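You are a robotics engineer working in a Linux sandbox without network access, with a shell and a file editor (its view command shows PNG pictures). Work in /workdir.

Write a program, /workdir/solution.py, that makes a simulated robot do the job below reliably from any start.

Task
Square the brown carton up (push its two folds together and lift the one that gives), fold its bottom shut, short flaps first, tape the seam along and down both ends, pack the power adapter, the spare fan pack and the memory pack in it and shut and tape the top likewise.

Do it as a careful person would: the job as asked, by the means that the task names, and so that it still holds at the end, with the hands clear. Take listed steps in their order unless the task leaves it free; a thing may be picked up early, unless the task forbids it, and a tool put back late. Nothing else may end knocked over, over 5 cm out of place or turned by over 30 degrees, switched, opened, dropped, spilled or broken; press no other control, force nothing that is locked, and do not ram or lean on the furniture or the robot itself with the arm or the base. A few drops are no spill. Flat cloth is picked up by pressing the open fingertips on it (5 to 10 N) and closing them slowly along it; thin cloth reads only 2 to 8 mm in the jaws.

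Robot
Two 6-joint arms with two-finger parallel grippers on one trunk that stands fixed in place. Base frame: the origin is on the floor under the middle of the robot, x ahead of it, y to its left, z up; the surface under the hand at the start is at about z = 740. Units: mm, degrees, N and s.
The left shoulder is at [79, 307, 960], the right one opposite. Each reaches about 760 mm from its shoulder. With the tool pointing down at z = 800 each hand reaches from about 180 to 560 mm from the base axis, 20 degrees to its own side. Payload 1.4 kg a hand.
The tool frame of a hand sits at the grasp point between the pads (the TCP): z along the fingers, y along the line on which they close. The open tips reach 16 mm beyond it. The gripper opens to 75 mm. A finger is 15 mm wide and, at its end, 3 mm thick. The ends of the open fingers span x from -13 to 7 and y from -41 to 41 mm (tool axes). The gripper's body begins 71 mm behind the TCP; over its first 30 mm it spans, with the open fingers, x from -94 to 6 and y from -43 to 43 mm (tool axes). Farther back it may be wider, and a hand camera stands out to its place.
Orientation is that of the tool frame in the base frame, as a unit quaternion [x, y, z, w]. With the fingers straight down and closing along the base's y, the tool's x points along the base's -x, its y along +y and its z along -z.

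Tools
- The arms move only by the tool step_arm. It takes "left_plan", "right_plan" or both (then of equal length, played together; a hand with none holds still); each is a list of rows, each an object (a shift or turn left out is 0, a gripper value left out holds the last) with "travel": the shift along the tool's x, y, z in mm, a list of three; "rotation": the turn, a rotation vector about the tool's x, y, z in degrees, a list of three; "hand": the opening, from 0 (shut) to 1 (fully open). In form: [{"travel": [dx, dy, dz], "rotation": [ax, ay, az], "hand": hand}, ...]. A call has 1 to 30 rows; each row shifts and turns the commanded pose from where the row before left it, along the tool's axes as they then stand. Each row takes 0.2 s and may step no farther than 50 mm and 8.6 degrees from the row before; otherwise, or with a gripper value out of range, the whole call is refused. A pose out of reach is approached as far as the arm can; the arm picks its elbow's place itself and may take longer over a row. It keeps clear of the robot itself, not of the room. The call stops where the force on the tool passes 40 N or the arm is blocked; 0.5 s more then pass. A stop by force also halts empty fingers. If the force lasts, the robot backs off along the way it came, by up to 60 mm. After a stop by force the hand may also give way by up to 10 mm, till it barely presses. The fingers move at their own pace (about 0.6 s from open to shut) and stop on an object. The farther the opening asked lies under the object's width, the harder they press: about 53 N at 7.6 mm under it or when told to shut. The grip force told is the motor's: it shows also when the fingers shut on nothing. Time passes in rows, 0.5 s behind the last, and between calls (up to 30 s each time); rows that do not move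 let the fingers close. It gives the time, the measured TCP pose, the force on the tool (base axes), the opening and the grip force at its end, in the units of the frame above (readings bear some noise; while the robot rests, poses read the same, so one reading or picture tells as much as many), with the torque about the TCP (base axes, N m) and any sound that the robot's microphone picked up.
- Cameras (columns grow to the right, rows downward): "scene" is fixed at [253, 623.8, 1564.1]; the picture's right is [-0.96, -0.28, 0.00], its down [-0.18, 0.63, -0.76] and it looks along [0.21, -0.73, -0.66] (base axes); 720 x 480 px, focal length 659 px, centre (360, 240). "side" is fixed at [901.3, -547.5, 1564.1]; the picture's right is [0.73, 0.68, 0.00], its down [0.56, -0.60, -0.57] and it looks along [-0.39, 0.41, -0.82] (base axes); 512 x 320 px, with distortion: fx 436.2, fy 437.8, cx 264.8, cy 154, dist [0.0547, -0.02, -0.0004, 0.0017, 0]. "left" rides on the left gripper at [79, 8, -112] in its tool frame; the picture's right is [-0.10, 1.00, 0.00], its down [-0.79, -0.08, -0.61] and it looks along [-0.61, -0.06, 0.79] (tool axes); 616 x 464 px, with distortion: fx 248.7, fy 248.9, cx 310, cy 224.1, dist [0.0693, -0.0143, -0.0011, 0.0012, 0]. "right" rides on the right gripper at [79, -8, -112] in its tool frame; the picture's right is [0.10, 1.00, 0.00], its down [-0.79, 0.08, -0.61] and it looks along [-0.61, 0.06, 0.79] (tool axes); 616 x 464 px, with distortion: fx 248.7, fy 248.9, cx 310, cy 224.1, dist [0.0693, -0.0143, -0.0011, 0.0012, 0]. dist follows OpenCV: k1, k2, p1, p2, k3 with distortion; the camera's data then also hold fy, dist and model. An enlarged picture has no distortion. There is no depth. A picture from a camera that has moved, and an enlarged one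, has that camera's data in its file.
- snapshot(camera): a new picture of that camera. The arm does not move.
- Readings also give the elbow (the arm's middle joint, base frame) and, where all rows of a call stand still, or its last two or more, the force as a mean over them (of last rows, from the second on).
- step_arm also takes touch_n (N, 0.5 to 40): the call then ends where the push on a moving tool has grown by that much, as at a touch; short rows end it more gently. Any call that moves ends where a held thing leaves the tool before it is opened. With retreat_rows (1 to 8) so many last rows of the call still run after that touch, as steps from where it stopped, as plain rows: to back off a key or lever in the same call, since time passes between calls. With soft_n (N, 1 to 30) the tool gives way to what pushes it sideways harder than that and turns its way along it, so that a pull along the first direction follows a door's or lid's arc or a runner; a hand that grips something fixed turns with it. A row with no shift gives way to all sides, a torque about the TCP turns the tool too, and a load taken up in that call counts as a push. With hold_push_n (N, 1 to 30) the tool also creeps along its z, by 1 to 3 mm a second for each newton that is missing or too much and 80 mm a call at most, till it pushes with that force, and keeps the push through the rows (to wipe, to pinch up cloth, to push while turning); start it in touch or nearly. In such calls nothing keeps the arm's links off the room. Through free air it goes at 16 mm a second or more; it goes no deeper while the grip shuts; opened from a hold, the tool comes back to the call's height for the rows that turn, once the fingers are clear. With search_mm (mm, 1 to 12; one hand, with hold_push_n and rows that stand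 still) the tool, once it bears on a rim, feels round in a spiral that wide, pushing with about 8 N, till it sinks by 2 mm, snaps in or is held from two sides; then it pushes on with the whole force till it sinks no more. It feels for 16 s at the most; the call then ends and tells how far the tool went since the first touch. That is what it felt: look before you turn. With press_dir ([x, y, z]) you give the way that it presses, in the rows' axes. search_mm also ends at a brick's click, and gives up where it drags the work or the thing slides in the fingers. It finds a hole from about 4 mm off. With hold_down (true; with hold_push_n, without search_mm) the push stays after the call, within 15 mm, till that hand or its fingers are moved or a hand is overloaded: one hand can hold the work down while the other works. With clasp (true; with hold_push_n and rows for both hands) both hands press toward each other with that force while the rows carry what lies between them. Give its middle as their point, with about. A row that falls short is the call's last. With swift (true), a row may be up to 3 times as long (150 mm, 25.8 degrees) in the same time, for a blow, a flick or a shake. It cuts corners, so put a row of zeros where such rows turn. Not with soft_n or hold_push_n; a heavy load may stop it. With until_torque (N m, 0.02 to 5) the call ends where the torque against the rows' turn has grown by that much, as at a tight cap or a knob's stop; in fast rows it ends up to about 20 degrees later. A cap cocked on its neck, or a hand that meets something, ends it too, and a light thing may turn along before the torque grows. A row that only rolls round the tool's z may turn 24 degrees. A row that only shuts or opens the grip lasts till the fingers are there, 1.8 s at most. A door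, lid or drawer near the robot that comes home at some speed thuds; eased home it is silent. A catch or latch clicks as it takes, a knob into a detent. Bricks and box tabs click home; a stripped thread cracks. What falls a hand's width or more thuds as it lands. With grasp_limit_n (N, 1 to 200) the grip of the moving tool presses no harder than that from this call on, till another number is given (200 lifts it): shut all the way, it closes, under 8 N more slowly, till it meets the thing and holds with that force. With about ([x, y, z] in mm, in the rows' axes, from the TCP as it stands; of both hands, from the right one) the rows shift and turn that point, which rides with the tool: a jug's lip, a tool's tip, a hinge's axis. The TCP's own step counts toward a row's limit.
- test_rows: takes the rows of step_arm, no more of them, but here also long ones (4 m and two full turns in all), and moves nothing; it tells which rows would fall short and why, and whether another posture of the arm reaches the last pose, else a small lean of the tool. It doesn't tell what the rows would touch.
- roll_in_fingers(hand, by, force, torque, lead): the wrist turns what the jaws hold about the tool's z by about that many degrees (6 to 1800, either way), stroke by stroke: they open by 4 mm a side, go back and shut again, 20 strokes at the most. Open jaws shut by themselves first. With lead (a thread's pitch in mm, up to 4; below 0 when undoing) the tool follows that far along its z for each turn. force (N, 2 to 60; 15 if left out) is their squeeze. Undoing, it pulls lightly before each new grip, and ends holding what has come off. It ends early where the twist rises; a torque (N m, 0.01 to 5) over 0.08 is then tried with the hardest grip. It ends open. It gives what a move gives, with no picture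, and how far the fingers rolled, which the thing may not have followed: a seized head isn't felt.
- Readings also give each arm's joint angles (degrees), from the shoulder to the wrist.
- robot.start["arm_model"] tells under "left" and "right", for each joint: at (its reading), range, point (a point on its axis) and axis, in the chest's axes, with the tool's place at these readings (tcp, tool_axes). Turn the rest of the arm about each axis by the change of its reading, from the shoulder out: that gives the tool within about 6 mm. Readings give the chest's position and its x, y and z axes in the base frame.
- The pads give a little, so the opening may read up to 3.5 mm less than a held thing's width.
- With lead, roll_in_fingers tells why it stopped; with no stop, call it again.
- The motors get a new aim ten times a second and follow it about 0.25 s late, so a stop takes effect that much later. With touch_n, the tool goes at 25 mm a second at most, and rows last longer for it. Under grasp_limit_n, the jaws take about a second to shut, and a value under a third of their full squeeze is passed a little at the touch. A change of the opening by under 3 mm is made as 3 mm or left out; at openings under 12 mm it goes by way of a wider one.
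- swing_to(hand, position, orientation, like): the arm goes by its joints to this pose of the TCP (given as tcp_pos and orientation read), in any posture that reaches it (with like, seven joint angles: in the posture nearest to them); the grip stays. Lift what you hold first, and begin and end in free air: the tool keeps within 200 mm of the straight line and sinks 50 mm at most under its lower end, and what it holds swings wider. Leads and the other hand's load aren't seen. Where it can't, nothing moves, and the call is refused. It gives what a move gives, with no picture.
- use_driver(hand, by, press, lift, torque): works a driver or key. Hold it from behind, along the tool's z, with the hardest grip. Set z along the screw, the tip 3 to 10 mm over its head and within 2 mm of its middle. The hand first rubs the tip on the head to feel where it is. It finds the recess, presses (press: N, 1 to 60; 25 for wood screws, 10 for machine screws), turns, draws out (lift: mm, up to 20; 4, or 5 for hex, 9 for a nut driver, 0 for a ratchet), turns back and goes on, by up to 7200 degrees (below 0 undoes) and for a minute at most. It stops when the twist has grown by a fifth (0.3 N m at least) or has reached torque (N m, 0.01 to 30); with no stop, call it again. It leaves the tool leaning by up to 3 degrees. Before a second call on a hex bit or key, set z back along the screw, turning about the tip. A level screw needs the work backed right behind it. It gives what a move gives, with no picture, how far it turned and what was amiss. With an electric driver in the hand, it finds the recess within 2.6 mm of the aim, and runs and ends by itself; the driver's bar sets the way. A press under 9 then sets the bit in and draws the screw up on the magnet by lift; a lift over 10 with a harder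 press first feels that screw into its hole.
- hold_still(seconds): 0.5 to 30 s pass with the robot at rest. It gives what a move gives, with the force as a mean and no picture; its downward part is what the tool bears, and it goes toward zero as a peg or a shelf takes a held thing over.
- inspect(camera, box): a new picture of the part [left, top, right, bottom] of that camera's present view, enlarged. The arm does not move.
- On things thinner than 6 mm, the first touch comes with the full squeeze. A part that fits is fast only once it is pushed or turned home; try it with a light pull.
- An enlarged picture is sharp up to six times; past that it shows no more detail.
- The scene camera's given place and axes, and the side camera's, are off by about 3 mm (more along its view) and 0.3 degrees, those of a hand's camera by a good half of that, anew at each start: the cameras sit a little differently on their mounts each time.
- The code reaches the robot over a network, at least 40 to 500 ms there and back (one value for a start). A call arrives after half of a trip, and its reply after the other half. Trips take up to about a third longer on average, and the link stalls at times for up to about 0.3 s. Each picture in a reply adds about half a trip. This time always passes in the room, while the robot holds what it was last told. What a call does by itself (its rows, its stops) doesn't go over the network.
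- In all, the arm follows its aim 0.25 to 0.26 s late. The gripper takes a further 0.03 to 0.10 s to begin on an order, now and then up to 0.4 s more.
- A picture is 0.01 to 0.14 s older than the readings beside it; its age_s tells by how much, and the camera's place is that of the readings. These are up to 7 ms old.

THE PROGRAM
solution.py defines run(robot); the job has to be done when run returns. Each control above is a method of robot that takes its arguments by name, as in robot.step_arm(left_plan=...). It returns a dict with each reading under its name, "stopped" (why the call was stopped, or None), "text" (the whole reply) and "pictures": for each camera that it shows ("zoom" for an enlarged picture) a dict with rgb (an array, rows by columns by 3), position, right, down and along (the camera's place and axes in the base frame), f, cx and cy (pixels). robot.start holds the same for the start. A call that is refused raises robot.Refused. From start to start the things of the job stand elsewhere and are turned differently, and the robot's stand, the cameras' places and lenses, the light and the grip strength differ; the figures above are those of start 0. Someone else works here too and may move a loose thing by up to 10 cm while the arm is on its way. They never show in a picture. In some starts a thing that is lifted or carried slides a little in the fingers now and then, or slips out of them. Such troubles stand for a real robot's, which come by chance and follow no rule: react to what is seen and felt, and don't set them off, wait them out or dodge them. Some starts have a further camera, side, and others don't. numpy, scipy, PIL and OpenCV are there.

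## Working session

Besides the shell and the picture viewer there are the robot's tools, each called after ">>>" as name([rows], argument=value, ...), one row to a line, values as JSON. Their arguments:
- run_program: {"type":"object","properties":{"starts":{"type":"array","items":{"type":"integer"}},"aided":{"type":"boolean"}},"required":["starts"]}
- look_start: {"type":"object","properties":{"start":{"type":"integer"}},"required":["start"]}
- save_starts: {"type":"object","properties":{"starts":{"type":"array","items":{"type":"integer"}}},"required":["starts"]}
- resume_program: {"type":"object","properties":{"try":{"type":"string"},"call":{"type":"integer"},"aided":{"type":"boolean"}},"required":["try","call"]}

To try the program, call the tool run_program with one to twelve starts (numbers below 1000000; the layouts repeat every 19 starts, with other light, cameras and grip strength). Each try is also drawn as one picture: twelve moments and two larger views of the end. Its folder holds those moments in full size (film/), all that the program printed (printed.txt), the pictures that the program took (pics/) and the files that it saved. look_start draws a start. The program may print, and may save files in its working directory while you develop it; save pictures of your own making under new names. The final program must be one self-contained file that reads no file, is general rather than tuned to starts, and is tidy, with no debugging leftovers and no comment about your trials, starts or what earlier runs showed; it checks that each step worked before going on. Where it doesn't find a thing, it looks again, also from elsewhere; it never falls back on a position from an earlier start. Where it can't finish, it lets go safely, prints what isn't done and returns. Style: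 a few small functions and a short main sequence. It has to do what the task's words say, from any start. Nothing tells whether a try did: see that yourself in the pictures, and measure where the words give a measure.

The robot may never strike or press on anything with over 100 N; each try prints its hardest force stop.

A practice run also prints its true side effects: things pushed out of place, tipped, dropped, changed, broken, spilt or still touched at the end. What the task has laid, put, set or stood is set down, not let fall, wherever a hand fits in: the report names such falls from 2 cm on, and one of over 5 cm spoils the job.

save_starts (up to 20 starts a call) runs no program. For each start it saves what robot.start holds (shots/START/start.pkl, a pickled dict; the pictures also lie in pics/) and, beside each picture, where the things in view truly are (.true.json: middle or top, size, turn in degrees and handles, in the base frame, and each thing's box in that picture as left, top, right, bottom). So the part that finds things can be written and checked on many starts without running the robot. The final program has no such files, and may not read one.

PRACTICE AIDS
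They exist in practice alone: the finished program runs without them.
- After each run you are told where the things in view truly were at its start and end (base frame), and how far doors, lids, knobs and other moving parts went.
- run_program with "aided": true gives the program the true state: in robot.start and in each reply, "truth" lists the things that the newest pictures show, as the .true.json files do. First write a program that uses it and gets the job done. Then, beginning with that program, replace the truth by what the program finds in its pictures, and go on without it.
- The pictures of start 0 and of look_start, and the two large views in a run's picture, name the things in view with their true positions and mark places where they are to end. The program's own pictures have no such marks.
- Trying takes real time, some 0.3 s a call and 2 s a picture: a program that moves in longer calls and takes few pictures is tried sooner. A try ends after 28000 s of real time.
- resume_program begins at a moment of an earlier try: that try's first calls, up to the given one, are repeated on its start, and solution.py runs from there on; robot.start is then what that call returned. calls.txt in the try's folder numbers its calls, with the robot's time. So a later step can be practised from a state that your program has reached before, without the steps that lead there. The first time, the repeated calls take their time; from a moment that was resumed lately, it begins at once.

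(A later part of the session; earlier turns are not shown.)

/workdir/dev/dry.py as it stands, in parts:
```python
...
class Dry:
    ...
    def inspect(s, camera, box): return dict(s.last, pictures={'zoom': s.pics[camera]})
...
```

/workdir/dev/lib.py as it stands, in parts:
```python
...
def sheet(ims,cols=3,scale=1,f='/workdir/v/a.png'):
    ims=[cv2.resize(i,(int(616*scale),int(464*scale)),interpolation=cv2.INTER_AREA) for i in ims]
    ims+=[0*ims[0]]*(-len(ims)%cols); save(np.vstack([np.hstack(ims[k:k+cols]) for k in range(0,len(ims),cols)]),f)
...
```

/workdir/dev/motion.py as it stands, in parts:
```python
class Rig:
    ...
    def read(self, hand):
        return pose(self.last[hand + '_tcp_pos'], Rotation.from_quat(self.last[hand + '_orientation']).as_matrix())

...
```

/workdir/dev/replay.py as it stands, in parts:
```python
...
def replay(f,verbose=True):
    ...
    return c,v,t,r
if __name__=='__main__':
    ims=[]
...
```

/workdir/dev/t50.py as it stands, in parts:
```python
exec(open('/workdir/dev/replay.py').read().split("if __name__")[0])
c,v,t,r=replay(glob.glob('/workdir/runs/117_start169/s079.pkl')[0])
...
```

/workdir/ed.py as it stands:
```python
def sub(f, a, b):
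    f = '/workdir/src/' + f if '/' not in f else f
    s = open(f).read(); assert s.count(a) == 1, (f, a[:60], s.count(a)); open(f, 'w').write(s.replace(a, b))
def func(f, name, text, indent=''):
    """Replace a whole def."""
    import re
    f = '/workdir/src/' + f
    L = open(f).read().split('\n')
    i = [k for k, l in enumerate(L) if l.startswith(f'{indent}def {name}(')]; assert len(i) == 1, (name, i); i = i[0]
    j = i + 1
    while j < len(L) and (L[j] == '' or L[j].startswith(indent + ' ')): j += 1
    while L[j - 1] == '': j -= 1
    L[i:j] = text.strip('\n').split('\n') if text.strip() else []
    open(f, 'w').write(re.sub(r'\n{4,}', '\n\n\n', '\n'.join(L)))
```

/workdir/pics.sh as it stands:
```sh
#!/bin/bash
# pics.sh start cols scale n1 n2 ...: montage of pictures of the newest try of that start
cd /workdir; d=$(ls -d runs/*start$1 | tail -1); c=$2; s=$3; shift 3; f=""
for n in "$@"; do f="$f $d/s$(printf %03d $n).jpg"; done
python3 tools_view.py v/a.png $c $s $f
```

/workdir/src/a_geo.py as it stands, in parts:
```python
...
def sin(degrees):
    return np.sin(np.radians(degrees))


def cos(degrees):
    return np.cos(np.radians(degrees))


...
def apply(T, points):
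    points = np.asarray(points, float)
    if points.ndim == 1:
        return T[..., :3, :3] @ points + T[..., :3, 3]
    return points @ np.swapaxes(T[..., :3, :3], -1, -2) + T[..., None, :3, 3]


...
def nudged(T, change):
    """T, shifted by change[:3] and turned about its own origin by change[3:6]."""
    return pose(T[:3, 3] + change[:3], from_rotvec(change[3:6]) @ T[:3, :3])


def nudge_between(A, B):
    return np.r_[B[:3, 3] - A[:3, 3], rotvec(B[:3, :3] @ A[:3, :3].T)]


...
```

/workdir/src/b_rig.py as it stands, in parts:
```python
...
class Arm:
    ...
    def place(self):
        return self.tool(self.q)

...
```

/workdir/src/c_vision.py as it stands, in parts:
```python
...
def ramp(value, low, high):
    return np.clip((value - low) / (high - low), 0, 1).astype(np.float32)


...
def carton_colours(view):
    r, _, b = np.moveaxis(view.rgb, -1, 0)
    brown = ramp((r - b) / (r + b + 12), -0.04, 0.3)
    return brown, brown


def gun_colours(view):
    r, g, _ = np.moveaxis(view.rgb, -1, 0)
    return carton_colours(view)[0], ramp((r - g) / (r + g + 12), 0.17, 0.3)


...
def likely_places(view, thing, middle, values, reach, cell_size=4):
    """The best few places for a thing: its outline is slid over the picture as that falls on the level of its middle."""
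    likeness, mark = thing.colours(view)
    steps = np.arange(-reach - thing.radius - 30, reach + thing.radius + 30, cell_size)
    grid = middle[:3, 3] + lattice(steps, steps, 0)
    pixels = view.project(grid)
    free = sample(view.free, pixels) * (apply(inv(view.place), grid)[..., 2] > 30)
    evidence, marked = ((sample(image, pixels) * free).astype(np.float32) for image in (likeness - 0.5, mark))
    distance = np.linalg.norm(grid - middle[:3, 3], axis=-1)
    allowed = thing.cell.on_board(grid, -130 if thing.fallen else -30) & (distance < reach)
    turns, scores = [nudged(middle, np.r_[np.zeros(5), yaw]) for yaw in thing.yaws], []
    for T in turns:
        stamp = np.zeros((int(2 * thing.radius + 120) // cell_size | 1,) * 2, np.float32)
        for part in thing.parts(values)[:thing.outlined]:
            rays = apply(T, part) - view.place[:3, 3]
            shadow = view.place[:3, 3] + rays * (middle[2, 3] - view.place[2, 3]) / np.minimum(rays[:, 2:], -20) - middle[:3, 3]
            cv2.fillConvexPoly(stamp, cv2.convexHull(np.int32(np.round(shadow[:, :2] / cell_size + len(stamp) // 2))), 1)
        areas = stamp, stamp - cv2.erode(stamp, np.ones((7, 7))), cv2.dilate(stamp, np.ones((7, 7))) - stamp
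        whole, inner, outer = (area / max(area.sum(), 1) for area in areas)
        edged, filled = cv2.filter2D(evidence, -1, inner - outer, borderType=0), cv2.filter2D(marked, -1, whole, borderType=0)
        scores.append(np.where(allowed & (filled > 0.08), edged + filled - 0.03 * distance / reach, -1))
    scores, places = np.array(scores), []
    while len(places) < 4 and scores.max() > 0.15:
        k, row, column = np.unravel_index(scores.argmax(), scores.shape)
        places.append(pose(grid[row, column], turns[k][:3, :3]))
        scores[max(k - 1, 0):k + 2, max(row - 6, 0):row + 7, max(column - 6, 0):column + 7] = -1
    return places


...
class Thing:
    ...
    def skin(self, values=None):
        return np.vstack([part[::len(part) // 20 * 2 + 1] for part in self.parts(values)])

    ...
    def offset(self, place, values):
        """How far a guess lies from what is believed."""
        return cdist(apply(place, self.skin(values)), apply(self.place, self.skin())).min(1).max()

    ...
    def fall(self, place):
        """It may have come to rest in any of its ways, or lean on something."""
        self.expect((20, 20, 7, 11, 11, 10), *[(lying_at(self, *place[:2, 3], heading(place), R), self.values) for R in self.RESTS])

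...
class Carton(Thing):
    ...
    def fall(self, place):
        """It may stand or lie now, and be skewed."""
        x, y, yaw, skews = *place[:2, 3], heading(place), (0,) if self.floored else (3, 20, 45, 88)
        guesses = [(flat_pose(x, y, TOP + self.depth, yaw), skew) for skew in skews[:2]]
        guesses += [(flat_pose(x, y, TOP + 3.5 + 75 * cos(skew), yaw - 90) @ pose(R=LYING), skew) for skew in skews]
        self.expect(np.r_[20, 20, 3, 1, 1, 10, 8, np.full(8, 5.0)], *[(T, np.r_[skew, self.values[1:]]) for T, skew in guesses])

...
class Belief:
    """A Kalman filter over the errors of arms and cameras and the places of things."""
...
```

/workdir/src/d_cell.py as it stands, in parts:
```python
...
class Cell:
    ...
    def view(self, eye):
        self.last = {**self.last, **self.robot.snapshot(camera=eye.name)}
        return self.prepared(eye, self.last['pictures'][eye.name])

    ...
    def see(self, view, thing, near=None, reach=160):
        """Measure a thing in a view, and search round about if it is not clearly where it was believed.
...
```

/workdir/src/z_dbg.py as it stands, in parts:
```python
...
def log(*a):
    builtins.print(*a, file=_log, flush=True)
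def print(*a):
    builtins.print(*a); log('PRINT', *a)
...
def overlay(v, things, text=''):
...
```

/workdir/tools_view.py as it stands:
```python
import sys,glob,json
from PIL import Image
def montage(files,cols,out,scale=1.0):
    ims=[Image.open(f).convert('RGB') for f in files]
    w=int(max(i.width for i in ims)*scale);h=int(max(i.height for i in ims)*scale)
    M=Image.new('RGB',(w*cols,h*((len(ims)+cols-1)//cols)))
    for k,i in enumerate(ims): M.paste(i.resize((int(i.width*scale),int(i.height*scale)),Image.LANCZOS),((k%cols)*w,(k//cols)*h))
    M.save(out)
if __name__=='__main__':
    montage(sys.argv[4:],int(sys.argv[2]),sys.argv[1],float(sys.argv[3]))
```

```bash
cd /workdir && cat src/f_square.py src/f_turn.py
```

```text
# ---------------------------------------------------------------- squaring the carton and standing it up

def touch(arm, frame, R, point, force=(0, 0, 0)):
    """The aim with which the finger tips push with a force at a point. The tool's axes R, point and force are in a frame."""
    return arm.pushing(arm.eased(frame @ tip_at(point, R)), frame[:3, :3] @ force, (0, 0, 12))


def under(carton):
    """Level frame on the board under the middle of the wall on which the carton lies; y runs to the left along that wall."""
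    skew = carton.values[0]
    x, y, _ = apply(carton.place, (75 * sin(skew), 75 * cos(skew), 0))
    return flat_pose(x, y, TOP, heading(carton.place) - 90)


def expect_skews(carton, wall, *skews):
    guesses = [(wall @ pose((0, 0, 3.5), LYING) @ pose((-75 * sin(s), -75 * cos(s), 0)), np.r_[s, np.zeros(8)]) for s in skews]
    carton.expect(np.r_[8, 12, 3, 0.4, 0.4, 4, 8, np.full(8, 2.0)], *guesses)


def at_left_fold(arm, wall, opened, force=0.0, off=0.0, lift=0.0):
    """The left finger at its fold. With its tip on the board, it first leans so as to meet the fold at the height of the crease."""
    lean = np.interp(opened, (35, 80), (33, 43))
    return touch(arm, wall, aim((0.22, -sin(lean), -cos(lean)), -X), (-5, 112.5 + off, 1.5 + lift), (0, -0.75 * force, -min(3 + 0.35 * force, 9)))


def at_right_fold(arm, wall, lean, opened, force=0.0, off=0.0, lift=0.0):
    """The right finger's flank at its fold, when the wall below that fold has risen by this angle.

    Near square the finger leans over the fold and presses down too, so that the carton does not slide when the left one leaves."""
    lean, depth = np.interp(opened, (50, 85), (lean, -35)), np.interp(opened, (2, 45), (8.5, 15))
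    slope, down = max(opened, 90 - lean, 90), np.interp(opened, (2, 5, 70, 90, 105, 130), (2, 0, 0, 7, 7, 4)) * (force > 0)
    point = np.array([-5, -110 - 150 * cos(opened), 3.5 + 150 * sin(opened) + lift])
    point += depth * np.array([0, cos(slope), -sin(slope)]) - (4 + off) * np.array([0, sin(slope), cos(slope)])
    return touch(arm, wall, aim((0.15, sin(lean), -cos(lean)), -X), point, (0, force, -down))


def push_folds(cell, lean, force):
    """The left finger stands at the left fold; the right one pushes the right fold toward it and lifts it as it gives.

    As the creases spring back, it goes on well past square."""
    left, right, carton = cell.left, cell.right, cell.carton
    start = np.clip(90 - carton.values[0], 2, 90)
    approach(carton, 0, lambda: {left: at_left_fold(left, under(carton), start, 0, 20, 70),
                                 right: at_right_fold(right, under(carton), lean, start, 0, 20, 70)})
    wall = under(carton)
    expect_skews(carton, wall, 0, 15, 30, 55, 88)

    def push(*stages, off=0, lift=0):
        cell.move({left: [at_left_fold(left, wall, *stage, off, lift) for stage in stages],
                   right: [at_right_fold(right, wall, lean, *stage, off, lift) for stage in stages]}, step=8, turn=4)
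    push((start, 0), off=14)
    if start < 20:
        push((start, 4), (start, 9), *[(max(a, start), force) for a in (5, 12, 24)], (35, 0.7 * force), (45, 0.4 * force))
        if np.linalg.norm(left.tip - right.tip) > 360:
            push((20, 6), (2, 5), (2, 0))
            push((2, 0), off=15, lift=60)
            return
    push(*[(a, 3) for a in np.linspace(max(start, 55), 94, 5)])
    left.move(at_left_fold(left, wall, 94, 0, 8, 8), at_left_fold(left, wall, 94, 0, 150, 130), step=20)
    right.move(*[at_right_fold(right, wall, lean, a, 2.5) for a in np.linspace(100, 138, 6)], step=8)
    right.stay(15)
    right.move(*[at_right_fold(right, wall, lean, a) for a in np.linspace(138, 80, 8)], step=8)
    right.move(at_right_fold(right, wall, lean, 80, 0, 20, 60))


def station(cell):
    """Where the carton is to stand while it is shut and taped: on the board and within easy reach of both hands."""
    x, y, _ = cell.board.place[:3, 3]
    ahead, aside = max(min(x - 350, 22), x - 470), np.clip(-290 - y, 0, 45)
    return flat_pose(400 + ahead, -130 + 0.55 * ahead - aside, TOP + cell.carton.depth, 133)


def flap_grip(arm, carton, goal):
    """The easiest hold on the upper flap of the lying carton, the hand's place before that flap, and its place once it has bent it up."""
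    def grip(slant, bend):
        hold, hinge = tip_at((0, -76.7, 88), aim(-cos(slant) * Z - sin(slant) * X, X - Z)), pose((0, -76.7, 45.5))
        bent = carton.place @ hinge @ pose(R=rot(X, bend)) @ inv(hinge) @ hold
        return hold, pose(carton.place[:3, :3] @ (45, 0, 72) - 10 * Z) @ bent, bent

    def ease(grip):
        hold, before, bent = grip
        way = [before, bent, between(raised(bent, 80), raised(goal @ hold, 50), 0.5), goal @ hold]
        return min(joint_margin(arm.joints(np.array(way))).min(), 12) - 0.3 * angle(-bent[2, 2], 1) - 0.1 * abs(angle(-hold[0, 2], -hold[2, 2]) - 52)
    return max((grip(slant, bend) for slant in range(20, 71, 8) for bend in (20, 27, 35, 45)), key=ease)


def stand_up(cell):
    """Lift the carton by its upper flap and stand it at the station with that flap's end upward."""
    arm, carton, goal = cell.left, cell.carton, station(cell)
    approach(carton, 60, lambda: {arm: flap_grip(arm, carton, goal)[1]})
    hold, before, bent = flap_grip(arm, carton, goal)
    arm.move(raised(bent, -15), step=12)
    arm.move(bent, width=0, step=4, grasp_limit_n=40)
    arm.stay(4)
    if not 1.5 < arm.width < 7:
        arm.stay(4, 60)
        arm.move(before, step=15)
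        raise Trouble('the flap is not gripped')
    arm.carry(carton, hold)
    hanging = bent @ inv(hold)
    hanging[2, 3] = goal[2, 3] + 74
    arm.move(*[between(hanging, raised(goal, 60), t) @ hold for t in np.linspace(0, 1, 5)], step=12, turn=4)
    check_hold(arm)
    set_down(arm, goal)


def set_down(arm, place):
    """Stand the carton level and without pressing on it, which would skew it."""
    carton, T = arm.held, place @ arm.hold
    arm.move(raised(T, 30), step=12, turn=4)
    arm.move(raised(T, 4), step=5)
    carton.fall(place)
    arm.carry(None)
    arm.stay(4, 40)
    arm.move(pose(place[:3, :3] @ (45, 0, 72)) @ T, step=15)


def look_over(cell):
    """Measure the carton anew, from the side that shows its skew if it lies."""
    return find(cell.left, cell.carton, *((340, (1, -0.4, -1), 0.7 * SURE) if cell.carton.lies else (380, (0.5, -0.6, -1))))


def set_up(cell):
    carton, pushes = cell.carton, iter(((3, 22), (0, 24), (3, 24), (6, 25), (-3, 26), (3, 27), (8, 27), (0, 27)))
    while carton.lies:
        push = next(pushes, None)
        if push is None:
            raise Trouble('the carton does not stay square and stand')
        if carton.values[0] < 3:
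            stand_up(cell)
        else:
            push_folds(cell, *push)
            rest(cell.right)
        look_over(cell)


# ---------------------------------------------------------------- sliding and turning the carton between two finger tips

FINGER_AXES = {'left': aim((-1, 0, -1), Y) @ rot(Z, 15), 'right': rot(X, -55) @ aim((sin(34), 0, -cos(34)), Y) @ rot(Z, 160)}
WAYS_UP = {'tape': (pose((0, 0, 121)), (90, 0)), 'wall': (pose((0, -37, 78.5), rot(X, -90)), (0, 90)), 'mouth': (pose((0, 0, 47)), (0, 90))}
TURNED = np.r_[10, 15, 0.7, 0.6, 0.6, 5, 2, np.full(8, 4.0)]


def footing(T):
    """Level frame on the board under a pose."""
    return flat_pose(*T[:2, 3], TOP, heading(T))


def finger_axes(arm, way):
    """The lean of a finger, round the line between both tips, that leaves its arm most room along a way."""
    R = rot(X, (0, 10, -10, 20, -20, 30, 40)) @ FINGER_AXES[arm.name]
    q = arm.joints(np.array([T @ tip_at(SIDE[arm.name] * gap * X, R) for T in way for gap in (114, 145)]))
    gaps = arm.clearance(q, 0, arm.cell.obstacles(but=[arm.cell.carton])).min(0)
    return R[(np.minimum(joint_margin(q).min(0), 12) + 2 * np.minimum(gaps, 20)).argmax()]


def clasp(cell, way, outcome):
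    """Clasp the carton's ends between the corners of two finger tips, on which it can swing, and move it.

    way() gives the poses for the point midway between the tips; outcome() the carton's place and values to expect."""
    carton, axes = cell.carton, {arm: finger_axes(arm, way()) for arm in cell.arms.values()}

    def tips(*stages):
        return {arm: [touch(arm, T, R, SIDE[arm.name] * gap * X, (-SIDE[arm.name] * force, 0, force / 16)) for T, gap, force in stages]
                for arm, R in axes.items()}
    approach(carton, 0, lambda: {arm: T for arm, (T,) in tips((raised(way()[0], 25), 148, 0)).items()})
    first, *_, last = poses = way()
    carton.expect(TURNED, outcome(), (carton.place, carton.values))
    cell.move(tips((first, 135, 0), (first, 114, 0), *[(T, 114, 8) for T in poses]), step=6)
    cell.move(tips((raised(last, 2), 114, 0), (raised(last, 10), 140, 0), (raised(last, 60), 148, 0)), step=8)
    rest(cell.right)


def recentre(cell):
    """Slide the carton back to the station if it has strayed."""
    carton, goal = cell.carton, footing(station(cell))
    stray = inv(goal) @ footing(carton.place)
    if np.linalg.norm(stray[:2, 3]) > 35 or abs(heading(stray)) > 7:
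        clasp(cell, lambda: [raised(between(footing(carton.place), goal, t), 78 if carton.floored else 98) for t in np.linspace(0, 1, 4)],
              lambda: (station(cell), carton.values))
        look_over(cell)
        rest(cell.left)


def tip_over(cell):
    """Lift the carton near its front wall, so that it swings round, and lay it on its back wall. A pack under a flap would tilt it."""
    carton, goal = cell.carton, footing(station(cell)) @ flat_pose(-5, -10, 0, -22)

    def way():
        lift = [footing(carton.place) @ pose((0, y, height)) for y, height in ((55, 103), (55, 118), (48, 135), (35, 155), (20, 180))]
        return lift + [raised(goal, height) for height in (175, 131)]
    clasp(cell, way, lambda: (goal @ pose((0, -18, 78.5), rot(X, -90)), np.r_[-carton.values[0], carton.values[[5, 6, 8, 7, 1, 2, 4, 3]]]))
    cell.belief.loosen(carton, (0, 0, 5, 4, 4))


def upper_side(view, ground):
    """What the half-shut carton over this ground has on top: the uneven shade of its mouth, its tape, or a plain wall."""
    pixels = view.project(apply(ground, lattice(range(-80, 81, 8), range(-52, 53, 8), 162)))
    tints = np.ma.masked_where(np.dstack([sample(view.inside, pixels) < 0.99] * 3), np.log(sample(view.rgb, pixels) + 8))
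    if sum(np.abs(np.diff(tints, axis=k)).mean() for k in (0, 1)) > 0.085:
        return 'mouth'
    return 'tape' if np.linalg.norm(tints[5:9].mean((0, 1)) - tints[[0, 1, -2, -1]].mean((0, 1))) > 0.08 else 'wall'


def turn_over(cell):
    """Tip the carton over and stand it on its taped bottom. As its outline is much the same every way up, its top has to tell."""
    carton = cell.carton
    for _ in range(7):
        view, ground = look_over(cell), footing(carton.box()[0])
        side = upper_side(view, ground)
        if (carton.lies, carton.floored) != (side == 'wall', side != 'tape'):
            carton.expect(TURNED, (ground @ WAYS_UP[side][0], np.r_[0, np.repeat(WAYS_UP[side][1], 4)]))
        elif side == 'tape':
            tip_over(cell)
        elif side == 'wall':
            stand_up(cell)
        else:
            return
    raise Trouble('the carton does not turn over')
```

```bash
cd /workdir && grep -A40 "TROUBLE the carton" runs/119_start186/log.txt | cut -c1-200 | tail -33; grep -B28 "TROUBLE the carton" runs/119_start186/log.txt | head -13 | cut -c1-200; ./pics.sh 186 4 0.62 93 94 95 96 105 107 110 112
```

```text
see109 left carton NO
see110 left carton 0.83/100 d3.8 err -36,-19,38,-4 T 2,91,90,90,? E 3,90,91,91,94
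RESULT upper_side wall
see111 left carton NO
see112 left carton 0.92/124 d3.0 err 1,0,0,0 T 2,91,90,90,90 E -2,0,0,0,1
see113 scene carton NO
see114 left carton 0.84/103 d3.8 err 1,1,0,0 T 2,91,90,90,? E -2,1,1,0,1
see115 left carton 0.88/136 d2.1 err 1,1,0,0 T 2,91,90,90,90 E -2,1,1,0,1
RESULT upper_side wall
see116 scene carton NO
see117 left carton 0.99/150 d6.1 err 2,4,0,0 T 2,91,?,90,90 E -2,1,1,-1,1
[317] l 3,76,-84 F0,2,-2 w60 | 441,-112,826 y109 t0 2,91,90,90,90
[318] l 5,74,-90 F-1,0,0 w13 | 443,-112,830 y109 t4 2,91,90,90,90
[319] l 5,85,-90 F0,1,0 w3 | 439,-114,832 y110 t8 2,91,90,90,90
[320] l 4,-81,93 F3,2,-3 w3 | 418,-114,840 y133 t3 -2,0,0,1,-2
see118 left carton 0.85/93 d5.5 err -1,3,5,0 T -2,0,0,1,-2 E -3,0,1,-1,0
HOLD carton 1,0,-2 -2,-3,0
[322] l 4,-81,94 F-3,0,-1 w3 | 418,-116,813 y133 t0 -2,0,0,1,-2
[323] l 3,-81,93 F3,2,3 w3 | 419,-115,795 y133 t0 -2,0,0,1,-2
[324] l 3,-80,94 F0,1,0 w40 | 419,-115,795 y133 t0 -2,0,0,1,-2
[325] l 42,-79,158 F-1,0,0 w40 | 419,-115,795 y133 t0 -2,0,0,1,-2
see119 left carton 0.78/101 d3.0 err 0,-1,0,0 T -2,0,0,1,-2 E -2,0,0,0,-1
RESULT upper_side mouth
STATE err 0,-1,0,0 T -2,0,0,1,-2 E -2,0,0,0,-1
CHECKPOINT turned 327 t 742.4
see120 left power adapter 0.91/84 d1.4 err 2,2,-1 0.2
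see121 scene power adapter NO
see122 left power adapter 0.79/84 d1.2 err 4,3,-1 0.8
[333] l 78,-257,-4 F1,0,1 w71 | 419,-115,795 y133 t0 -2,0,0,1,-2
[334] l 77,-257,-40 F1,0,1 w71 | 419,-115,795 y133 t0 -2,0,0,1,-2
[335] l 77,-258,-41 F1,-1,0 w46 | 419,-115,795 y133 t0 -2,0,0,1,-2
[336] l 83,-255,-38 F-3,-2,-3 w46 | 419,-115,795 y133 t0 -2,0,0,1,-2
[337] l 84,-256,0 F0,0,-3 w46 | 419,-115,795 y133 t0 -2,0,0,1,-2
[239] r -244,348,-47 F0,0,-1 w52 | 431,-129,869 y135 t0 2,?,90,90,?
see85 left carton 0.87/113 d4.1 err 0,-4,0,-1 T 2,93,90,90,90 E 2,90,90,88,85
see86 left carton 0.83/101 d2.6 err 1,-4,0,-1 T 2,93,90,90,90 E 2,90,90,89,85
see87 right carton 0.97/139 d2.2 err 0,-1,0,0 T 2,93,90,90,90 E 2,90,90,90,85
RESULT tape_shows True
see88 left carton 0.94/114 d2.2 err 2,-4,0,0 T 2,93,90,90,90 E 2,90,90,90,86
RESULT tape_shows True
STATE err 2,-4,0,0 T 2,93,90,90,90 E 2,90,90,90,86
CHECKPOINT taped 253 t 583.3
see89 left carton 0.83/127 d2.1 err 0,-4,0,-1 T 2,93,90,90,90 E 2,90,90,90,86
RESULT upper_side tape
see90 scene carton 0.97/35 d4.5 err 1,0,0,0 T 2,93,90,90,90 E 2,90,90,90,86
see91 left carton NO
```

View /workdir/v/a.png

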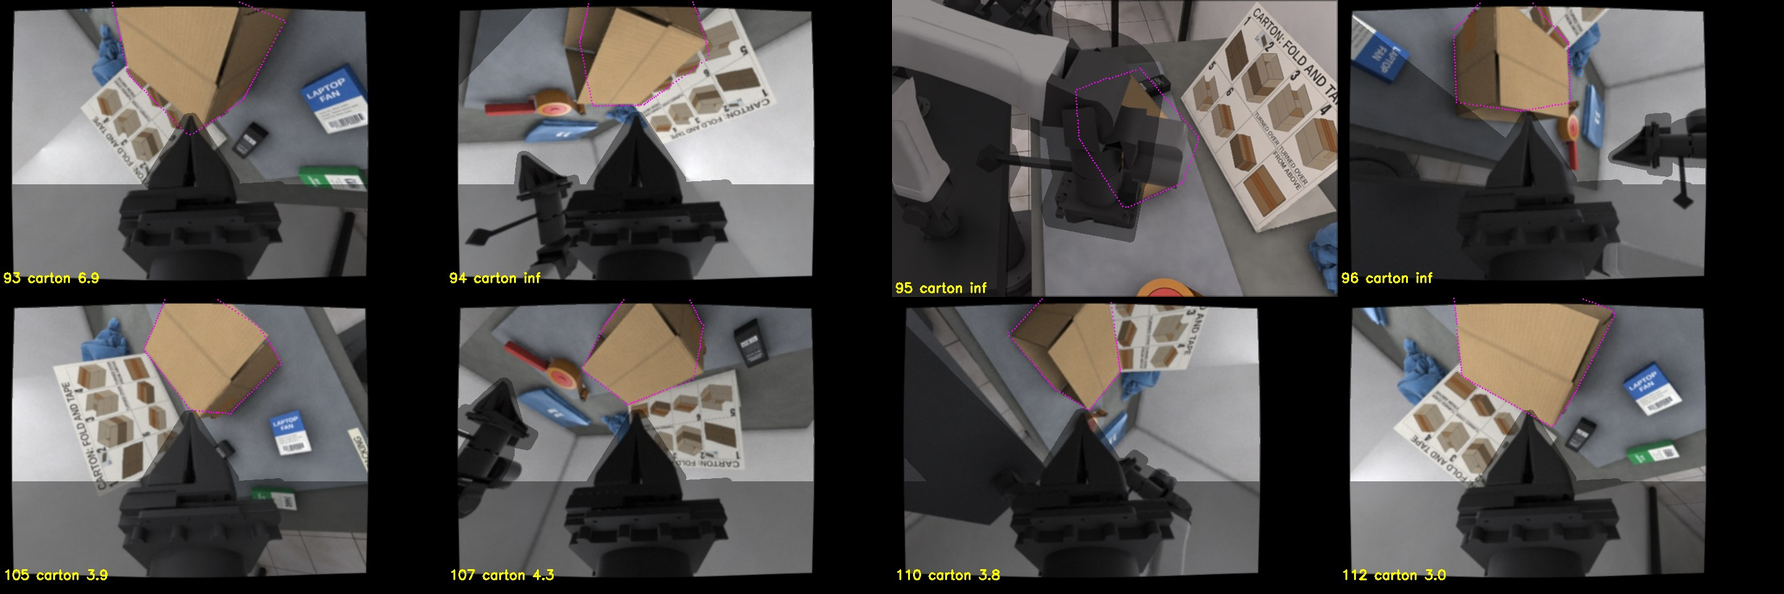

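```bash
cd /workdir && export OMP_NUM_THREADS=1; python3 dev/replay.py 119_start186 93 | sed 's/np.float64//g' | cut -c1-400; python3 dev/replay.py 119_start188 114 115 117 120 123 124 | sed 's/np.float64//g' | sed 's/[()]//g' | cut -c1-420
```

```text
s093 carton [((0.63), 85), ((0.74), 102), ((0.72), 101), ((0.56), 75), ((0.65), 88), ((0.57), 80), ((0.64), 89), ((0.68), 96), ((0.32), 48), ((0.68), 96), ((0.75), 101)] 6.9 err -4,-11,37,-2 T 2,91,90,90,90 E 2,90,90,89,90
s114 tape gun [0.12, 15, 0.19, 16, 0.02, 2, 0.09, 7, 0.03, 3, 0.04, 5, 0.19, 27, 0.16, 17, 0.13, 17, 0.13, 14] inf err -85,77,6 -5.1 tilt 0/3 h -94,76,8 g7
s115 tape gun [0.09, 10, 0.11, 9, 0.09, 8, 0.15, 13, 0.13, 12, 0.02, 2, 0.05, 6, 0.21, 23] inf err -85,77,6 -5.1 tilt 0/3 h -94,76,8 g7
s117 tape gun [0.09, 11, 0.18, 16, 0.05, 5, 0.17, 17, 0.05, 5, 0.03, 3, 0.09, 11, 0.17, 17] inf err -85,77,6 -5.1 tilt 0/3 h -94,76,8 g7
s120 tape gun [0.0, 0] inf at [ 635.3 -528.1  774.5] y97
s123 tape gun [0.38, 27, 0.23, 15, 0.37, 26, 0.34, 24, 0.22, 12] inf at [ 633.7 -522.   776.2] y97
s124 tape gun [0.54, 15, 0.31, 11, 0.32, 7, 0.0, 0, 0.37, 7, 0.0, 0, 0.18, 4, 0.1, 3] inf at [ 633.7 -522.   777. ] y97
```

View /workdir/v/a.png

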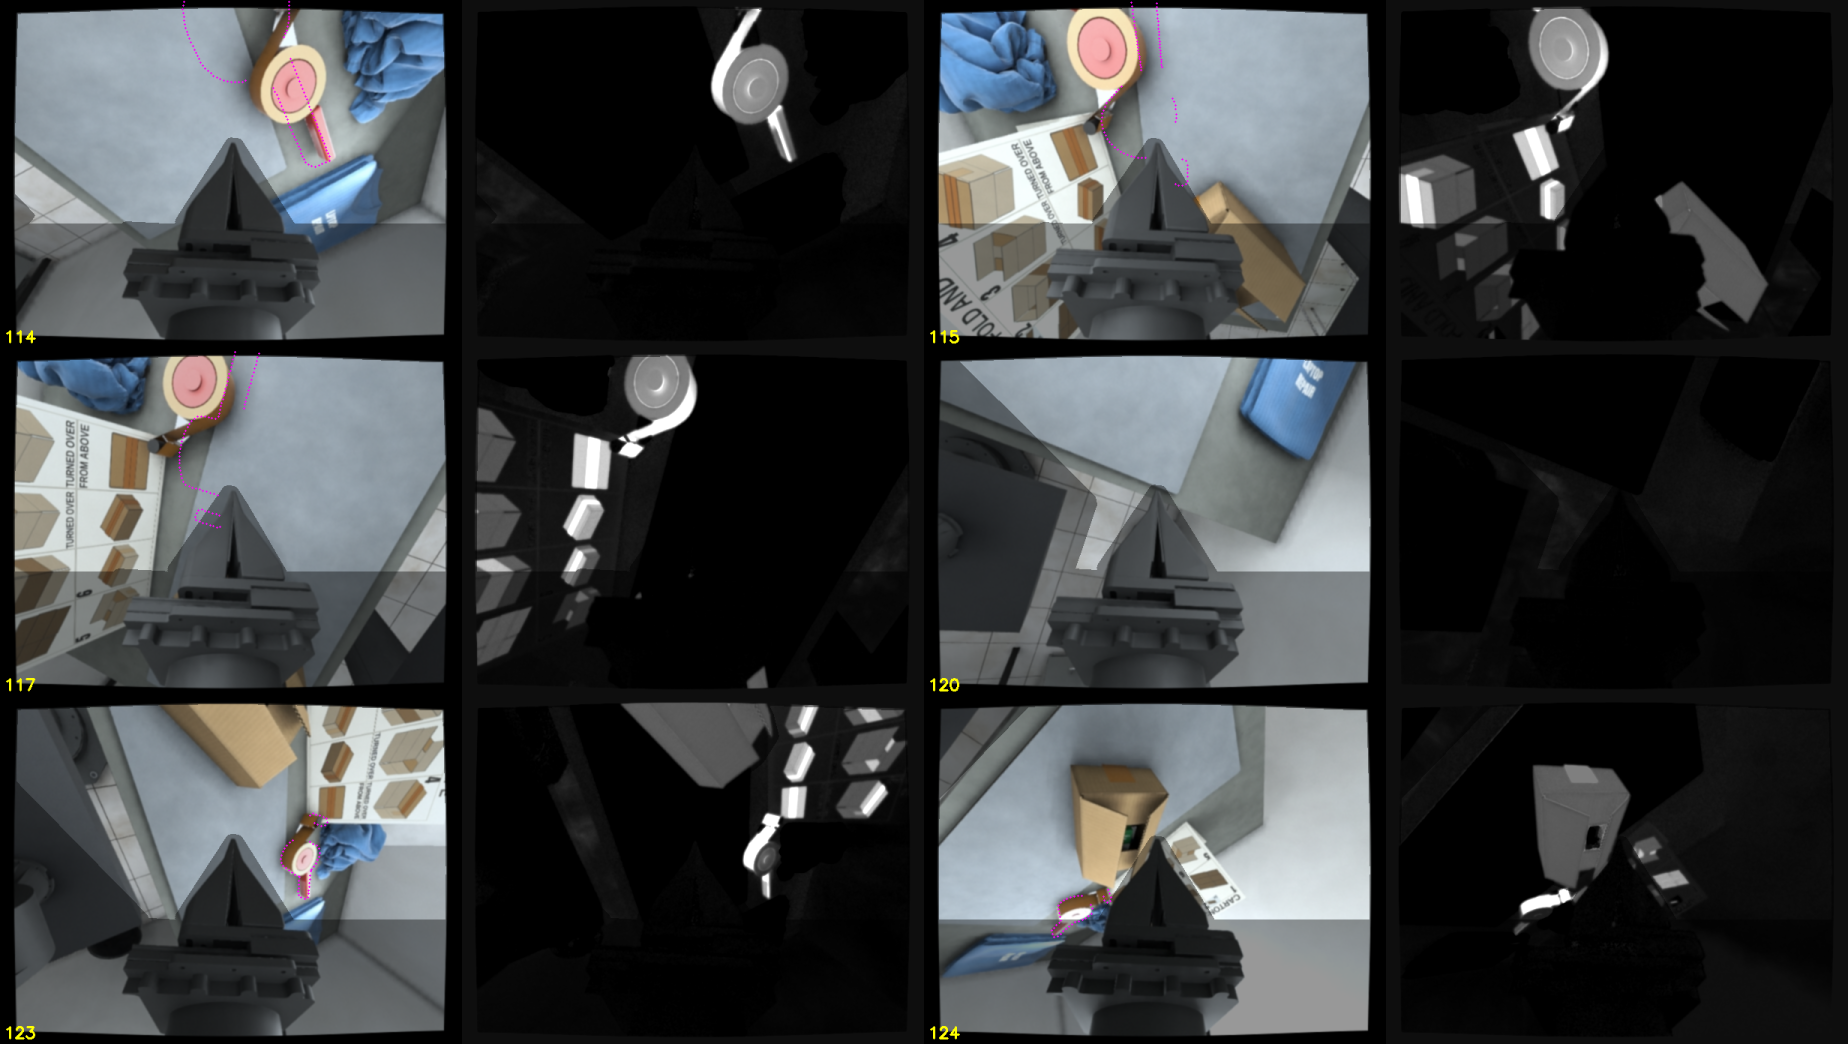

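```bash
cd /workdir && cat src/g_flaps.py | head -60; head -3 dev/t25.py dev/t43.py dev/t48.py; grep -l "tape gun" runs/119_*/log.txt | wc -l; sed -n 1,60p src/z_dbg.py
```

```text
# ---------------------------------------------------------------- shutting the flaps

STAGES = ((0, 0, 0, 0), (30, 0, 0, 0), (92, 0, 0, 0), (92, 42, 0, 0), (92, 85, 50, 0), (92, 85, 0, 50), (92, 85, 50, 50), (90, 90, 90, 90))
FLAPS_MOVED = np.r_[6, 6, 0.7, 0.6, 0.6, 3, 3, np.full(4, 10.0), np.full(4, 2.0)]


def at(arm, R, point, force=(0, 0, 0)):
    """As touch, in the carton's frame."""
    carton = arm.cell.carton
    return touch(arm, carton.place, R, point + X * point[1] * sin(carton.values[0]), force)


def tip_height(arm):
    """The finger tips' z in the carton's frame."""
    return apply(inv(arm.cell.carton.place), arm.tip)[2]


def with_flaps(carton, flaps, first=1):
    """A guess at the carton with other angles for its flaps, from the first-named of its values on."""
    return carton.place, np.r_[carton.values[:first], flaps, carton.values[first + np.size(flaps):]]


def expect_flaps(carton, *choices, first=1):
    carton.expect(FLAPS_MOVED, *[with_flaps(carton, flaps, first) for flaps in choices])


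def look_at_flaps(cell):
    """Look the carton over and see how far its flaps are folded, which only such a whole view can tell."""
    carton = cell.carton
    if not carton.lies:
        carton.guesses += [with_flaps(carton, flaps) for flaps in STAGES]
        cell.belief.loosen(carton, FLAPS_MOVED)
    rest(cell.right)
    look_over(cell)


def wedge(arm, R, out, fold, along, slope, inset=20, lean=16):
    """The aim that holds a flap at an angle by a steep push on its edge, which does not shift the light carton.

    out is the way that the flap's wall faces; slope is that of the finger's flank and lean that of the push; the tip lies inset past the edge."""
    hinge, spring = (111.75 * out + 41.5 * Z, 240) if out[0] else (76.7 * out + 45.5 * Z, 420)
    flank, lean = max(fold, slope), np.clip(90 - fold, 0, lean)
    point = hinge + 76 * (Z * cos(fold) - out * sin(fold)) + along * np.abs(np.cross(out, Z))
    point += inset * (out * sin(flank) - Z * cos(flank)) + 4 * (out * cos(flank) + Z * sin(flank))
    force = spring * np.clip(0.4 + fold / 25, 0, 1) / ((76 if fold < slope else 76 - inset) * max(sin(fold + lean), 0.3))
    return at(arm, R, point, -force * (out * sin(lean) + Z * cos(lean)))


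def fold_short(cell, out):
    """The right finger's flank folds a short flap down and lets it spring back. Tells whether it went down."""
    arm, carton, folds = cell.right, cell.carton, np.arange(0, 91, 7.5)
    index, sprung = (1, 30) if out[0] > 0 else (2, 42)
    leans = np.interp(folds, (45, 82), (42, 25))
    axes = [aim(sin(lean) * out + (0, -0.05, -cos(lean)), Y) for lean in leans]
    approach(carton, 0, lambda: {arm: at(arm, axes[0], 138 * out + (0, 15, 165))})
    arm.move(at(arm, axes[0], 138 * out + (0, 15, 115)), step=15)
    pushes = [wedge(arm, R, out, fold, 15, lean + 17) for R, fold, lean in zip(axes, folds, leans)]
    arm.move(*pushes, step=8)
==> dev/t25.py <==
"""t25.py: righting a fallen gun on the ideal robot, from random places"""
import sys; args=sys.argv[1:]; sys.argv=['x']
exec(open('/workdir/dev/t9.py').read().split('_parking=parking')[0])

==> dev/t43.py <==
"""t43.py n0 n1 | = k...: random pack places; only the planning of make_room and pack_in"""
import sys,os; args=sys.argv[1:]; sys.argv=['x']
exec(open('/workdir/dev/t9.py').read().split('_parking=parking')[0])

==> dev/t48.py <==
import sys; args=sys.argv[1:]; sys.argv=['x']
exec(open('/workdir/dev/t9.py').read().split('_parking=parking')[0])
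exec(__import__('os').environ.get('VAR',''))
12


# ================================================================ DEBUG (not in the final program)
import sys, builtins, glob, pickle, traceback, time
from PIL import Image
np.set_printoptions(precision=1, suppress=True, linewidth=220)
_log = open('log.txt', 'w')
def log(*a):
    builtins.print(*a, file=_log, flush=True)
def print(*a):
    builtins.print(*a); log('PRINT', *a)
NAMES = {'fan pack': 'spare fan pack', 'power adapter': 'power adapter', 'memory pack': 'memory pack', 'tape gun': 'red tape gun', 'board': 'grey work board'}
class Counted:
    def __init__(self, robot, n=0):
        self._r, self.n, self.start, self.Refused = robot, n, robot.start, robot.Refused
    def __getattr__(self, k):
        f = getattr(self._r, k)
        def call(**a):
            self.n += 1
            r = f(**a)
            x = [l for l in r['text'].split('\n') if l and not l.startswith(('time', 'left_', 'right_', 'chest', 'left j', 'right j', 'taken', 'stops so', 'truth', 'picture', 'scene', 'left:', 'right:'))]
            if x and k == 'step_arm': log('      [%d]' % self.n, ' / '.join(x)[:200])
            return r
        return call
def ints(v): return ','.join('?' if x != x else str(int(round(x))) for x in v)
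def truth(cell):
    return {t['name'].replace('brown carton ', ''): t for t in cell.last.get('truth') or []}
def carton_truth(cell):
    T = truth(cell)
    if 'brown carton' not in T: return None
    Zs = [unit(T[k]['axis']) for k in ('left wall', 'right wall', 'back wall') if k in T]
    Xs = [s * unit(T[k]['axis']) for k, s in (('back bottom flap', -1), ('front bottom flap', 1), ('back top flap', 1), ('front top flap', -1)) if k in T]
    ws = [T[k]['now'] for k in ('left wall', 'right wall') if k in T] + [180 - T[k]['now'] for k in ('back wall',) if k in T]
    if not Zs or not Xs: return None
    R = aim(Zs[0], Xs[0]); w = np.mean(ws)
    C = pose(np.array(T['brown carton']['centre']) - 76.7 * R[:, 1] * sin(w) - 75 * R[:, 0] * cos(w), R)
    fl = [T.get(f'{a} {b} flap', {}).get('now', np.nan) for b in ('bottom', 'top') for a in ('left', 'right', 'front', 'back')]
    if R[2, 2] < -0.5:
        return C @ pose(R=rot(X, 180)), np.array([w - 90] + [fl[k] for k in (4, 5, 7, 6, 0, 1, 3, 2)])
    return C, np.array([90 - w] + fl)
def against_truth(thing):
    cell = thing.cell
    if thing.place is None: return 'unknown'
    if thing is cell.carton:
        t = carton_truth(cell)
        if t is None: return f'at {thing.place[:3, 3]} {thing.values.round()}'
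        return f'err {ints(nudge_between(t[0], thing.place)[[0, 1, 2, 5]])} T {ints(t[1][:5])} E {ints(thing.values[:5])}'
    t = truth(cell).get(NAMES[thing.name])
    if t is None: return f'at {thing.place[:3, 3]} y{heading(thing.place):.0f}'
    extra = f" tilt {np.degrees(np.arccos(thing.place[2, 2])):.0f}/{t.get('tilt', 0)} h {ints(apply(thing.place, (-93.5, -18, 0.5)) - t['handles'][0])} g{len(thing.guesses)}" if thing is cell.gun and thing.fallen else ''
    return f"err {ints(thing.place[:3, 3] - t['centre'])} {(heading(thing.place) - t['yaw'] + 45) % 90 - 45:.1f}" + extra
_pics = [0]
def overlay(v, things, text=''):
    im = (v.rgb * (0.6 + 0.4 * v.inside[..., None])).astype(np.uint8).copy()
    for t in things:
        if t.place is None: continue
        parts = [apply(inv(v.place) @ t.place, p) for p in t.parts()]
        e, s, n = outline(v, parts, t.outlined, 5)
        for p in outline_pixels(v, parts, e, s): cv2.circle(im, (int(round(p[0])), int(round(p[1]))), 1, (255, 0, 255), -1)
    cv2.putText(im, text, (5, im.shape[0] - 8), 0, 0.7, (255, 255, 0), 2)
```

```bash
cd /workdir && nproc && cat > dev/t51.py <<'E'
"""t51.py runs...: blind search for the gun in logged views, with several marks"""
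import sys; args=sys.argv[1:]
exec(open('/workdir/dev/replay.py').read().split("if __name__")[0])
import multiprocessing as mp
def old(view):
    r, g, _ = np.moveaxis(view.rgb, -1, 0)
    return carton_colours(view)[0], ramp((r - g) / (r + g + 12), 0.17, 0.3)
def new(view):
    r, g, b = np.moveaxis(view.rgb, -1, 0)
    return carton_colours(view)[0], ramp((r - g - np.maximum(g - b, 0)) / (r + g + 12), 0.06, 0.18)
def both(view):
    return carton_colours(view)[0], np.maximum(old(view)[1], new(view)[1])
def one(f):
    try: c,v,t,r=replay(f,False)
    except Exception as e: return None
    if r>8 or t in [a.held for a in c.arms.values()]: return None
    true=t.place.copy(); rng=np.random.default_rng(int(f[-7:-4])); w=rng.uniform(0,360); res=[]
    cov=c.belief.covariance.copy(); errs=[e.errors.copy() for e in (c.left,c.right,c.scene)]
    for colours in (old,new,both):
        c.belief.covariance=cov.copy()
        for e,x in zip((c.left,c.right,c.scene),errs): e.errors=x.copy()
        t.colours=colours; t.fallen=True; t.fall(nudged(true,np.r_[130*cos(w),130*sin(w),0,0,0,2*w]))
        r=c.see(v,t,None,380)
        res.append('miss' if r>1e9 else 'ok' if t.offset(true,t.values)<20 else 'rival' if any(np.abs(apply(g,t.skin())-apply(true,t.skin())).max()<30 for g,_ in t.guesses) else 'false')
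    return f[14:-4],v.eye.name,res
fs=[]
for a in args:
    for d in sorted(glob.glob(f'/workdir/runs/{a}_*')):
        ns=[int(m) for m in re.findall(r'^see(\d+) \w+ tape gun \d',open(d+'/log.txt').read(),re.M)]
        fs+=[f'{d}/s{n:03d}.pkl' for n in ns[:6]+ns[6:][-2:]]
with mp.Pool(os.cpu_count()) as p: out=[o for o in p.map(one,fs,1) if o]
for eye in ('scene','right','left'):
    print(eye,[dict(collections.Counter(o[2][k] for o in out if o[1]==eye)) for k in range(3)])
for o in out:
    if len(set(o[2]))>1: print(o)
E
export OMP_NUM_THREADS=1; ls runs | cut -d_ -f1 | uniq -c | tail -14; time timeout 560 python3 dev/t51.py 119
```

```text
2
      1 106
     12 107
      2 108
      1 109
      1 110
     12 111
      1 112
      1 113
      1 114
      1 115
     12 116
      2 117
      1 118
     12 119
scene [{'ok': 12, 'false': 1, 'miss': 1}, {'ok': 12, 'rival': 1, 'miss': 1}, {'ok': 12, 'false': 1, 'miss': 1}]
right [{'ok': 75}, {'ok': 72, 'false': 2, 'rival': 1}, {'ok': 70, 'false': 4, 'rival': 1}]
left [{}, {}, {}]
('119_start169/s072', 'scene', ['false', 'rival', 'false'])
('119_start179/s067', 'right', ['ok', 'false', 'ok'])
('119_start180/s122', 'right', ['ok', 'ok', 'false'])
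('119_start182/s164', 'right', ['ok', 'ok', 'false'])
('119_start183/s115', 'right', ['ok', 'false', 'false'])
('119_start184/s055', 'right', ['ok', 'ok', 'false'])
('119_start188/s057', 'right', ['ok', 'rival', 'rival'])
real	8m12.915s
user	15m51.981s
sys	0m4.406s
```

```bash
cd /workdir && cat > dev/t52.py <<'E'
exec(open('/workdir/dev/replay.py').read().split("if __name__")[0])
import inspect
s=inspect.getsource(likely_places).replace("    scores, places = np.array(scores), []","    scores, places = np.array(scores), []; k=np.linalg.norm(grid[...,:2]-(635,-526),axis=-1).argmin(); print('max',scores.max().round(2),'at truth',scores.reshape(len(scores),-1)[:,k].max().round(2),'allowed',allowed.ravel()[k],'edged',max(E).round(2),'filled',max(F).round(2))")
s=s.replace("        scores.append(","        k=np.linalg.norm(grid[...,:2]-(635,-526),axis=-1).argmin(); E.append(edged.ravel()[k]); F.append(filled.ravel()[k])\n        scores.append(").replace("    for T in turns:","    E,F=[],[]\n    for T in turns:")
exec(s)
for n in (114,115,117):
    print(n); c,v,t,r=replay(f'/workdir/runs/119_start188/s{n}.pkl',False); print(v.ground, c.board.place[:3,3])
E
OMP_NUM_THREADS=1 python3 dev/t52.py | awk 'NR%1==0' | head -32
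```

```text
114
max -1.0 at truth -1.0 allowed True edged 0.24 filled 0.07
max -1.0 at truth -1.0 allowed True edged 0.26 filled 0.06
max -1.0 at truth -1.0 allowed True edged 0.13 filled 0.07
max 0.3 at truth -1.0 allowed True edged 0.16 filled 0.08
max -1.0 at truth -1.0 allowed True edged 0.09 filled 0.05
max -1.0 at truth -1.0 allowed True edged 0.13 filled 0.06
max -1.0 at truth -1.0 allowed True edged 0.09 filled 0.05
max -1.0 at truth -1.0 allowed True edged 0.1 filled 0.05
[159.3 173.  183.3] [ 410.  -229.6  748. ]
115
max -1.0 at truth -1.0 allowed True edged 0.22 filled 0.02
max -1.0 at truth -1.0 allowed True edged 0.2 filled 0.03
max -1.0 at truth -1.0 allowed True edged 0.13 filled 0.02
max -1.0 at truth -1.0 allowed True edged 0.18 filled 0.03
max -1.0 at truth -1.0 allowed True edged 0.13 filled 0.02
max -1.0 at truth -1.0 allowed True edged 0.15 filled 0.02
max -1.0 at truth -1.0 allowed True edged 0.12 filled 0.02
max -1.0 at truth -1.0 allowed True edged 0.13 filled 0.02
[160.6 173.9 183.9] [ 410.  -229.6  748. ]
117
max -1.0 at truth -1.0 allowed True edged 0.21 filled 0.01
max -1.0 at truth -1.0 allowed True edged 0.19 filled 0.01
max -1.0 at truth -1.0 allowed True edged 0.08 filled 0.01
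max -1.0 at truth -1.0 allowed True edged 0.13 filled 0.02
max -1.0 at truth -1.0 allowed True edged 0.1 filled 0.01
max -1.0 at truth -1.0 allowed True edged 0.08 filled 0.01
max -1.0 at truth -1.0 allowed True edged 0.09 filled 0.01
max -1.0 at truth -1.0 allowed True edged 0.08 filled 0.01
[146.7 158.8 168.6] [ 410.  -229.6  748. ]
```

```bash
cd /workdir && python3 - <<'E'
exec(open('ed.py').read())
func('c_vision.py','gun_colours','''def gun_colours(view):
    r, g, b = np.moveaxis(view.rgb, -1, 0)
    red, pink = ramp((r - g) / (r + g + 12), 0.17, 0.3), ramp((r - g - np.maximum(g - b, 0)) / (r + g + 12), 0.06, 0.18)
    return carton_colours(view)[0], np.maximum(red, 0.4 * pink)
''')
E
export OMP_NUM_THREADS=1; python3 dev/replay.py 119_start188 114 115 117 | sed 's/\[.*\]//'
sed -e 's/for colours in (old,new,both)/for colours in (old,gun_colours)/' -e 's/^with mp.Pool/fs=[f"\/workdir\/runs\/119_start{a}.pkl" for a in "169\/s072 179\/s067 180\/s122 182\/s164 183\/s115 184\/s055 188\/s057".split()]\nwith mp.Pool/' -e 's/range(3)/range(2)/' dev/t51.py > dev/t53.py; python3 dev/t53.py
```

```text
s114 tape gun  2.9 err -2,-2,1 0.4 tilt 2/3 h -2,-2,0 g0
s115 tape gun  4.4 err 0,1,5 1.1 tilt 2/3 h 1,2,11 g0
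s117 tape gun  5.4 err 0,0,4 1.0 tilt 2/3 h 1,1,9 g0
scene [{'false': 1}, {'rival': 1}]
right [{'ok': 6}, {'false': 2, 'ok': 3, 'rival': 1}]
left [{}, {}]
('119_start169/s072', 'scene', ['false', 'rival'])
('119_start179/s067', 'right', ['ok', 'false'])
('119_start183/s115', 'right', ['ok', 'false'])
('119_start188/s057', 'right', ['ok', 'rival'])
```

```bash
cd /workdir && cat > dev/t54.py <<'E'
exec(open('/workdir/dev/t51.py').read().split("def one")[0])
ims=[]
for a in ('179/s067','183/s115','188/s057'):
    f=f'/workdir/runs/119_start{a}.pkl'; c,v,t,r=replay(f,False)
    true=t.place.copy(); rng=np.random.default_rng(int(f[-7:-4])); w=rng.uniform(0,360)
    cov=c.belief.covariance.copy(); errs=[e.errors.copy() for e in (c.left,c.right,c.scene)]; F=Belief.fit
    for colours in (old,gun_colours):
        c.belief.covariance=cov.copy()
        for e,x in zip((c.left,c.right,c.scene),errs): e.errors=x.copy()
        fits=[]
        def fit(self,view,thing,place,values):
            r=F(self,view,thing,place,values); P=nudged(place,r.change); fits.append((round(float(r.share),2),r.count,int(np.abs(apply(P,t.skin())-apply(true,t.skin())).max()))); return r
        Belief.fit=fit
        t.colours=colours; t.fallen=True; t.fall(nudged(true,np.r_[130*cos(w),130*sin(w),0,0,0,2*w]))
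        r=c.see(v,t,None,380); Belief.fit=F
        print(a,round(r,1),nudge_between(true,t.place),sorted(fits,reverse=True)[:7]); ims.append(overlay(v,[t],a))
sheet(ims,2,0.7)
E
OMP_NUM_THREADS=1 python3 dev/t54.py
```

```text
179/s067 1.5 [-0.2 -1.3  0.9  1.9  1.5 -0.1] [(1.0, 151, 4), (1.0, 147, 6), (0.86, 55, 368), (0.8, 52, 366), (0.68, 42, 363), (0.57, 76, 102), (0.56, 71, 38)]
179/s067 1.3 [20.3 -4.   0.7 -0.5  1.2  0.8] [(1.0, 151, 4), (1.0, 149, 5), (1.0, 146, 6), (0.86, 54, 368), (0.82, 53, 366), (0.68, 42, 363), (0.52, 75, 114)]
183/s115 3.0 [-0.  -0.1  0.4 -1.1 -1.   0.1] [(0.84, 93, 2), (0.83, 91, 2), (0.69, 68, 23), (0.67, 72, 340), (0.51, 97, 125), (0.5, 27, 297), (0.48, 79, 112)]
183/s115 3.0 [15.3 10.9  0.  -0.6 -1.2  1.2] [(0.84, 93, 3), (0.83, 91, 2), (0.69, 68, 23), (0.67, 72, 341), (0.5, 64, 122), (0.49, 63, 114), (0.48, 79, 114)]
188/s057 3.2 [-0.6 -1.1  0.9 -1.3 -0.8 -0.2] [(0.81, 92, 5), (0.8, 93, 4), (0.8, 91, 4), (0.53, 49, 366), (0.47, 61, 116), (0.44, 67, 115), (0.42, 73, 115)]
188/s057 3.2 [24.3  3.6  0.2 -1.1 -1.   1.2] [(0.81, 93, 4), (0.8, 91, 4), (0.59, 54, 366), (0.44, 67, 115), (0.44, 57, 155), (0.44, 24, 324), (0.42, 76, 113)]
```

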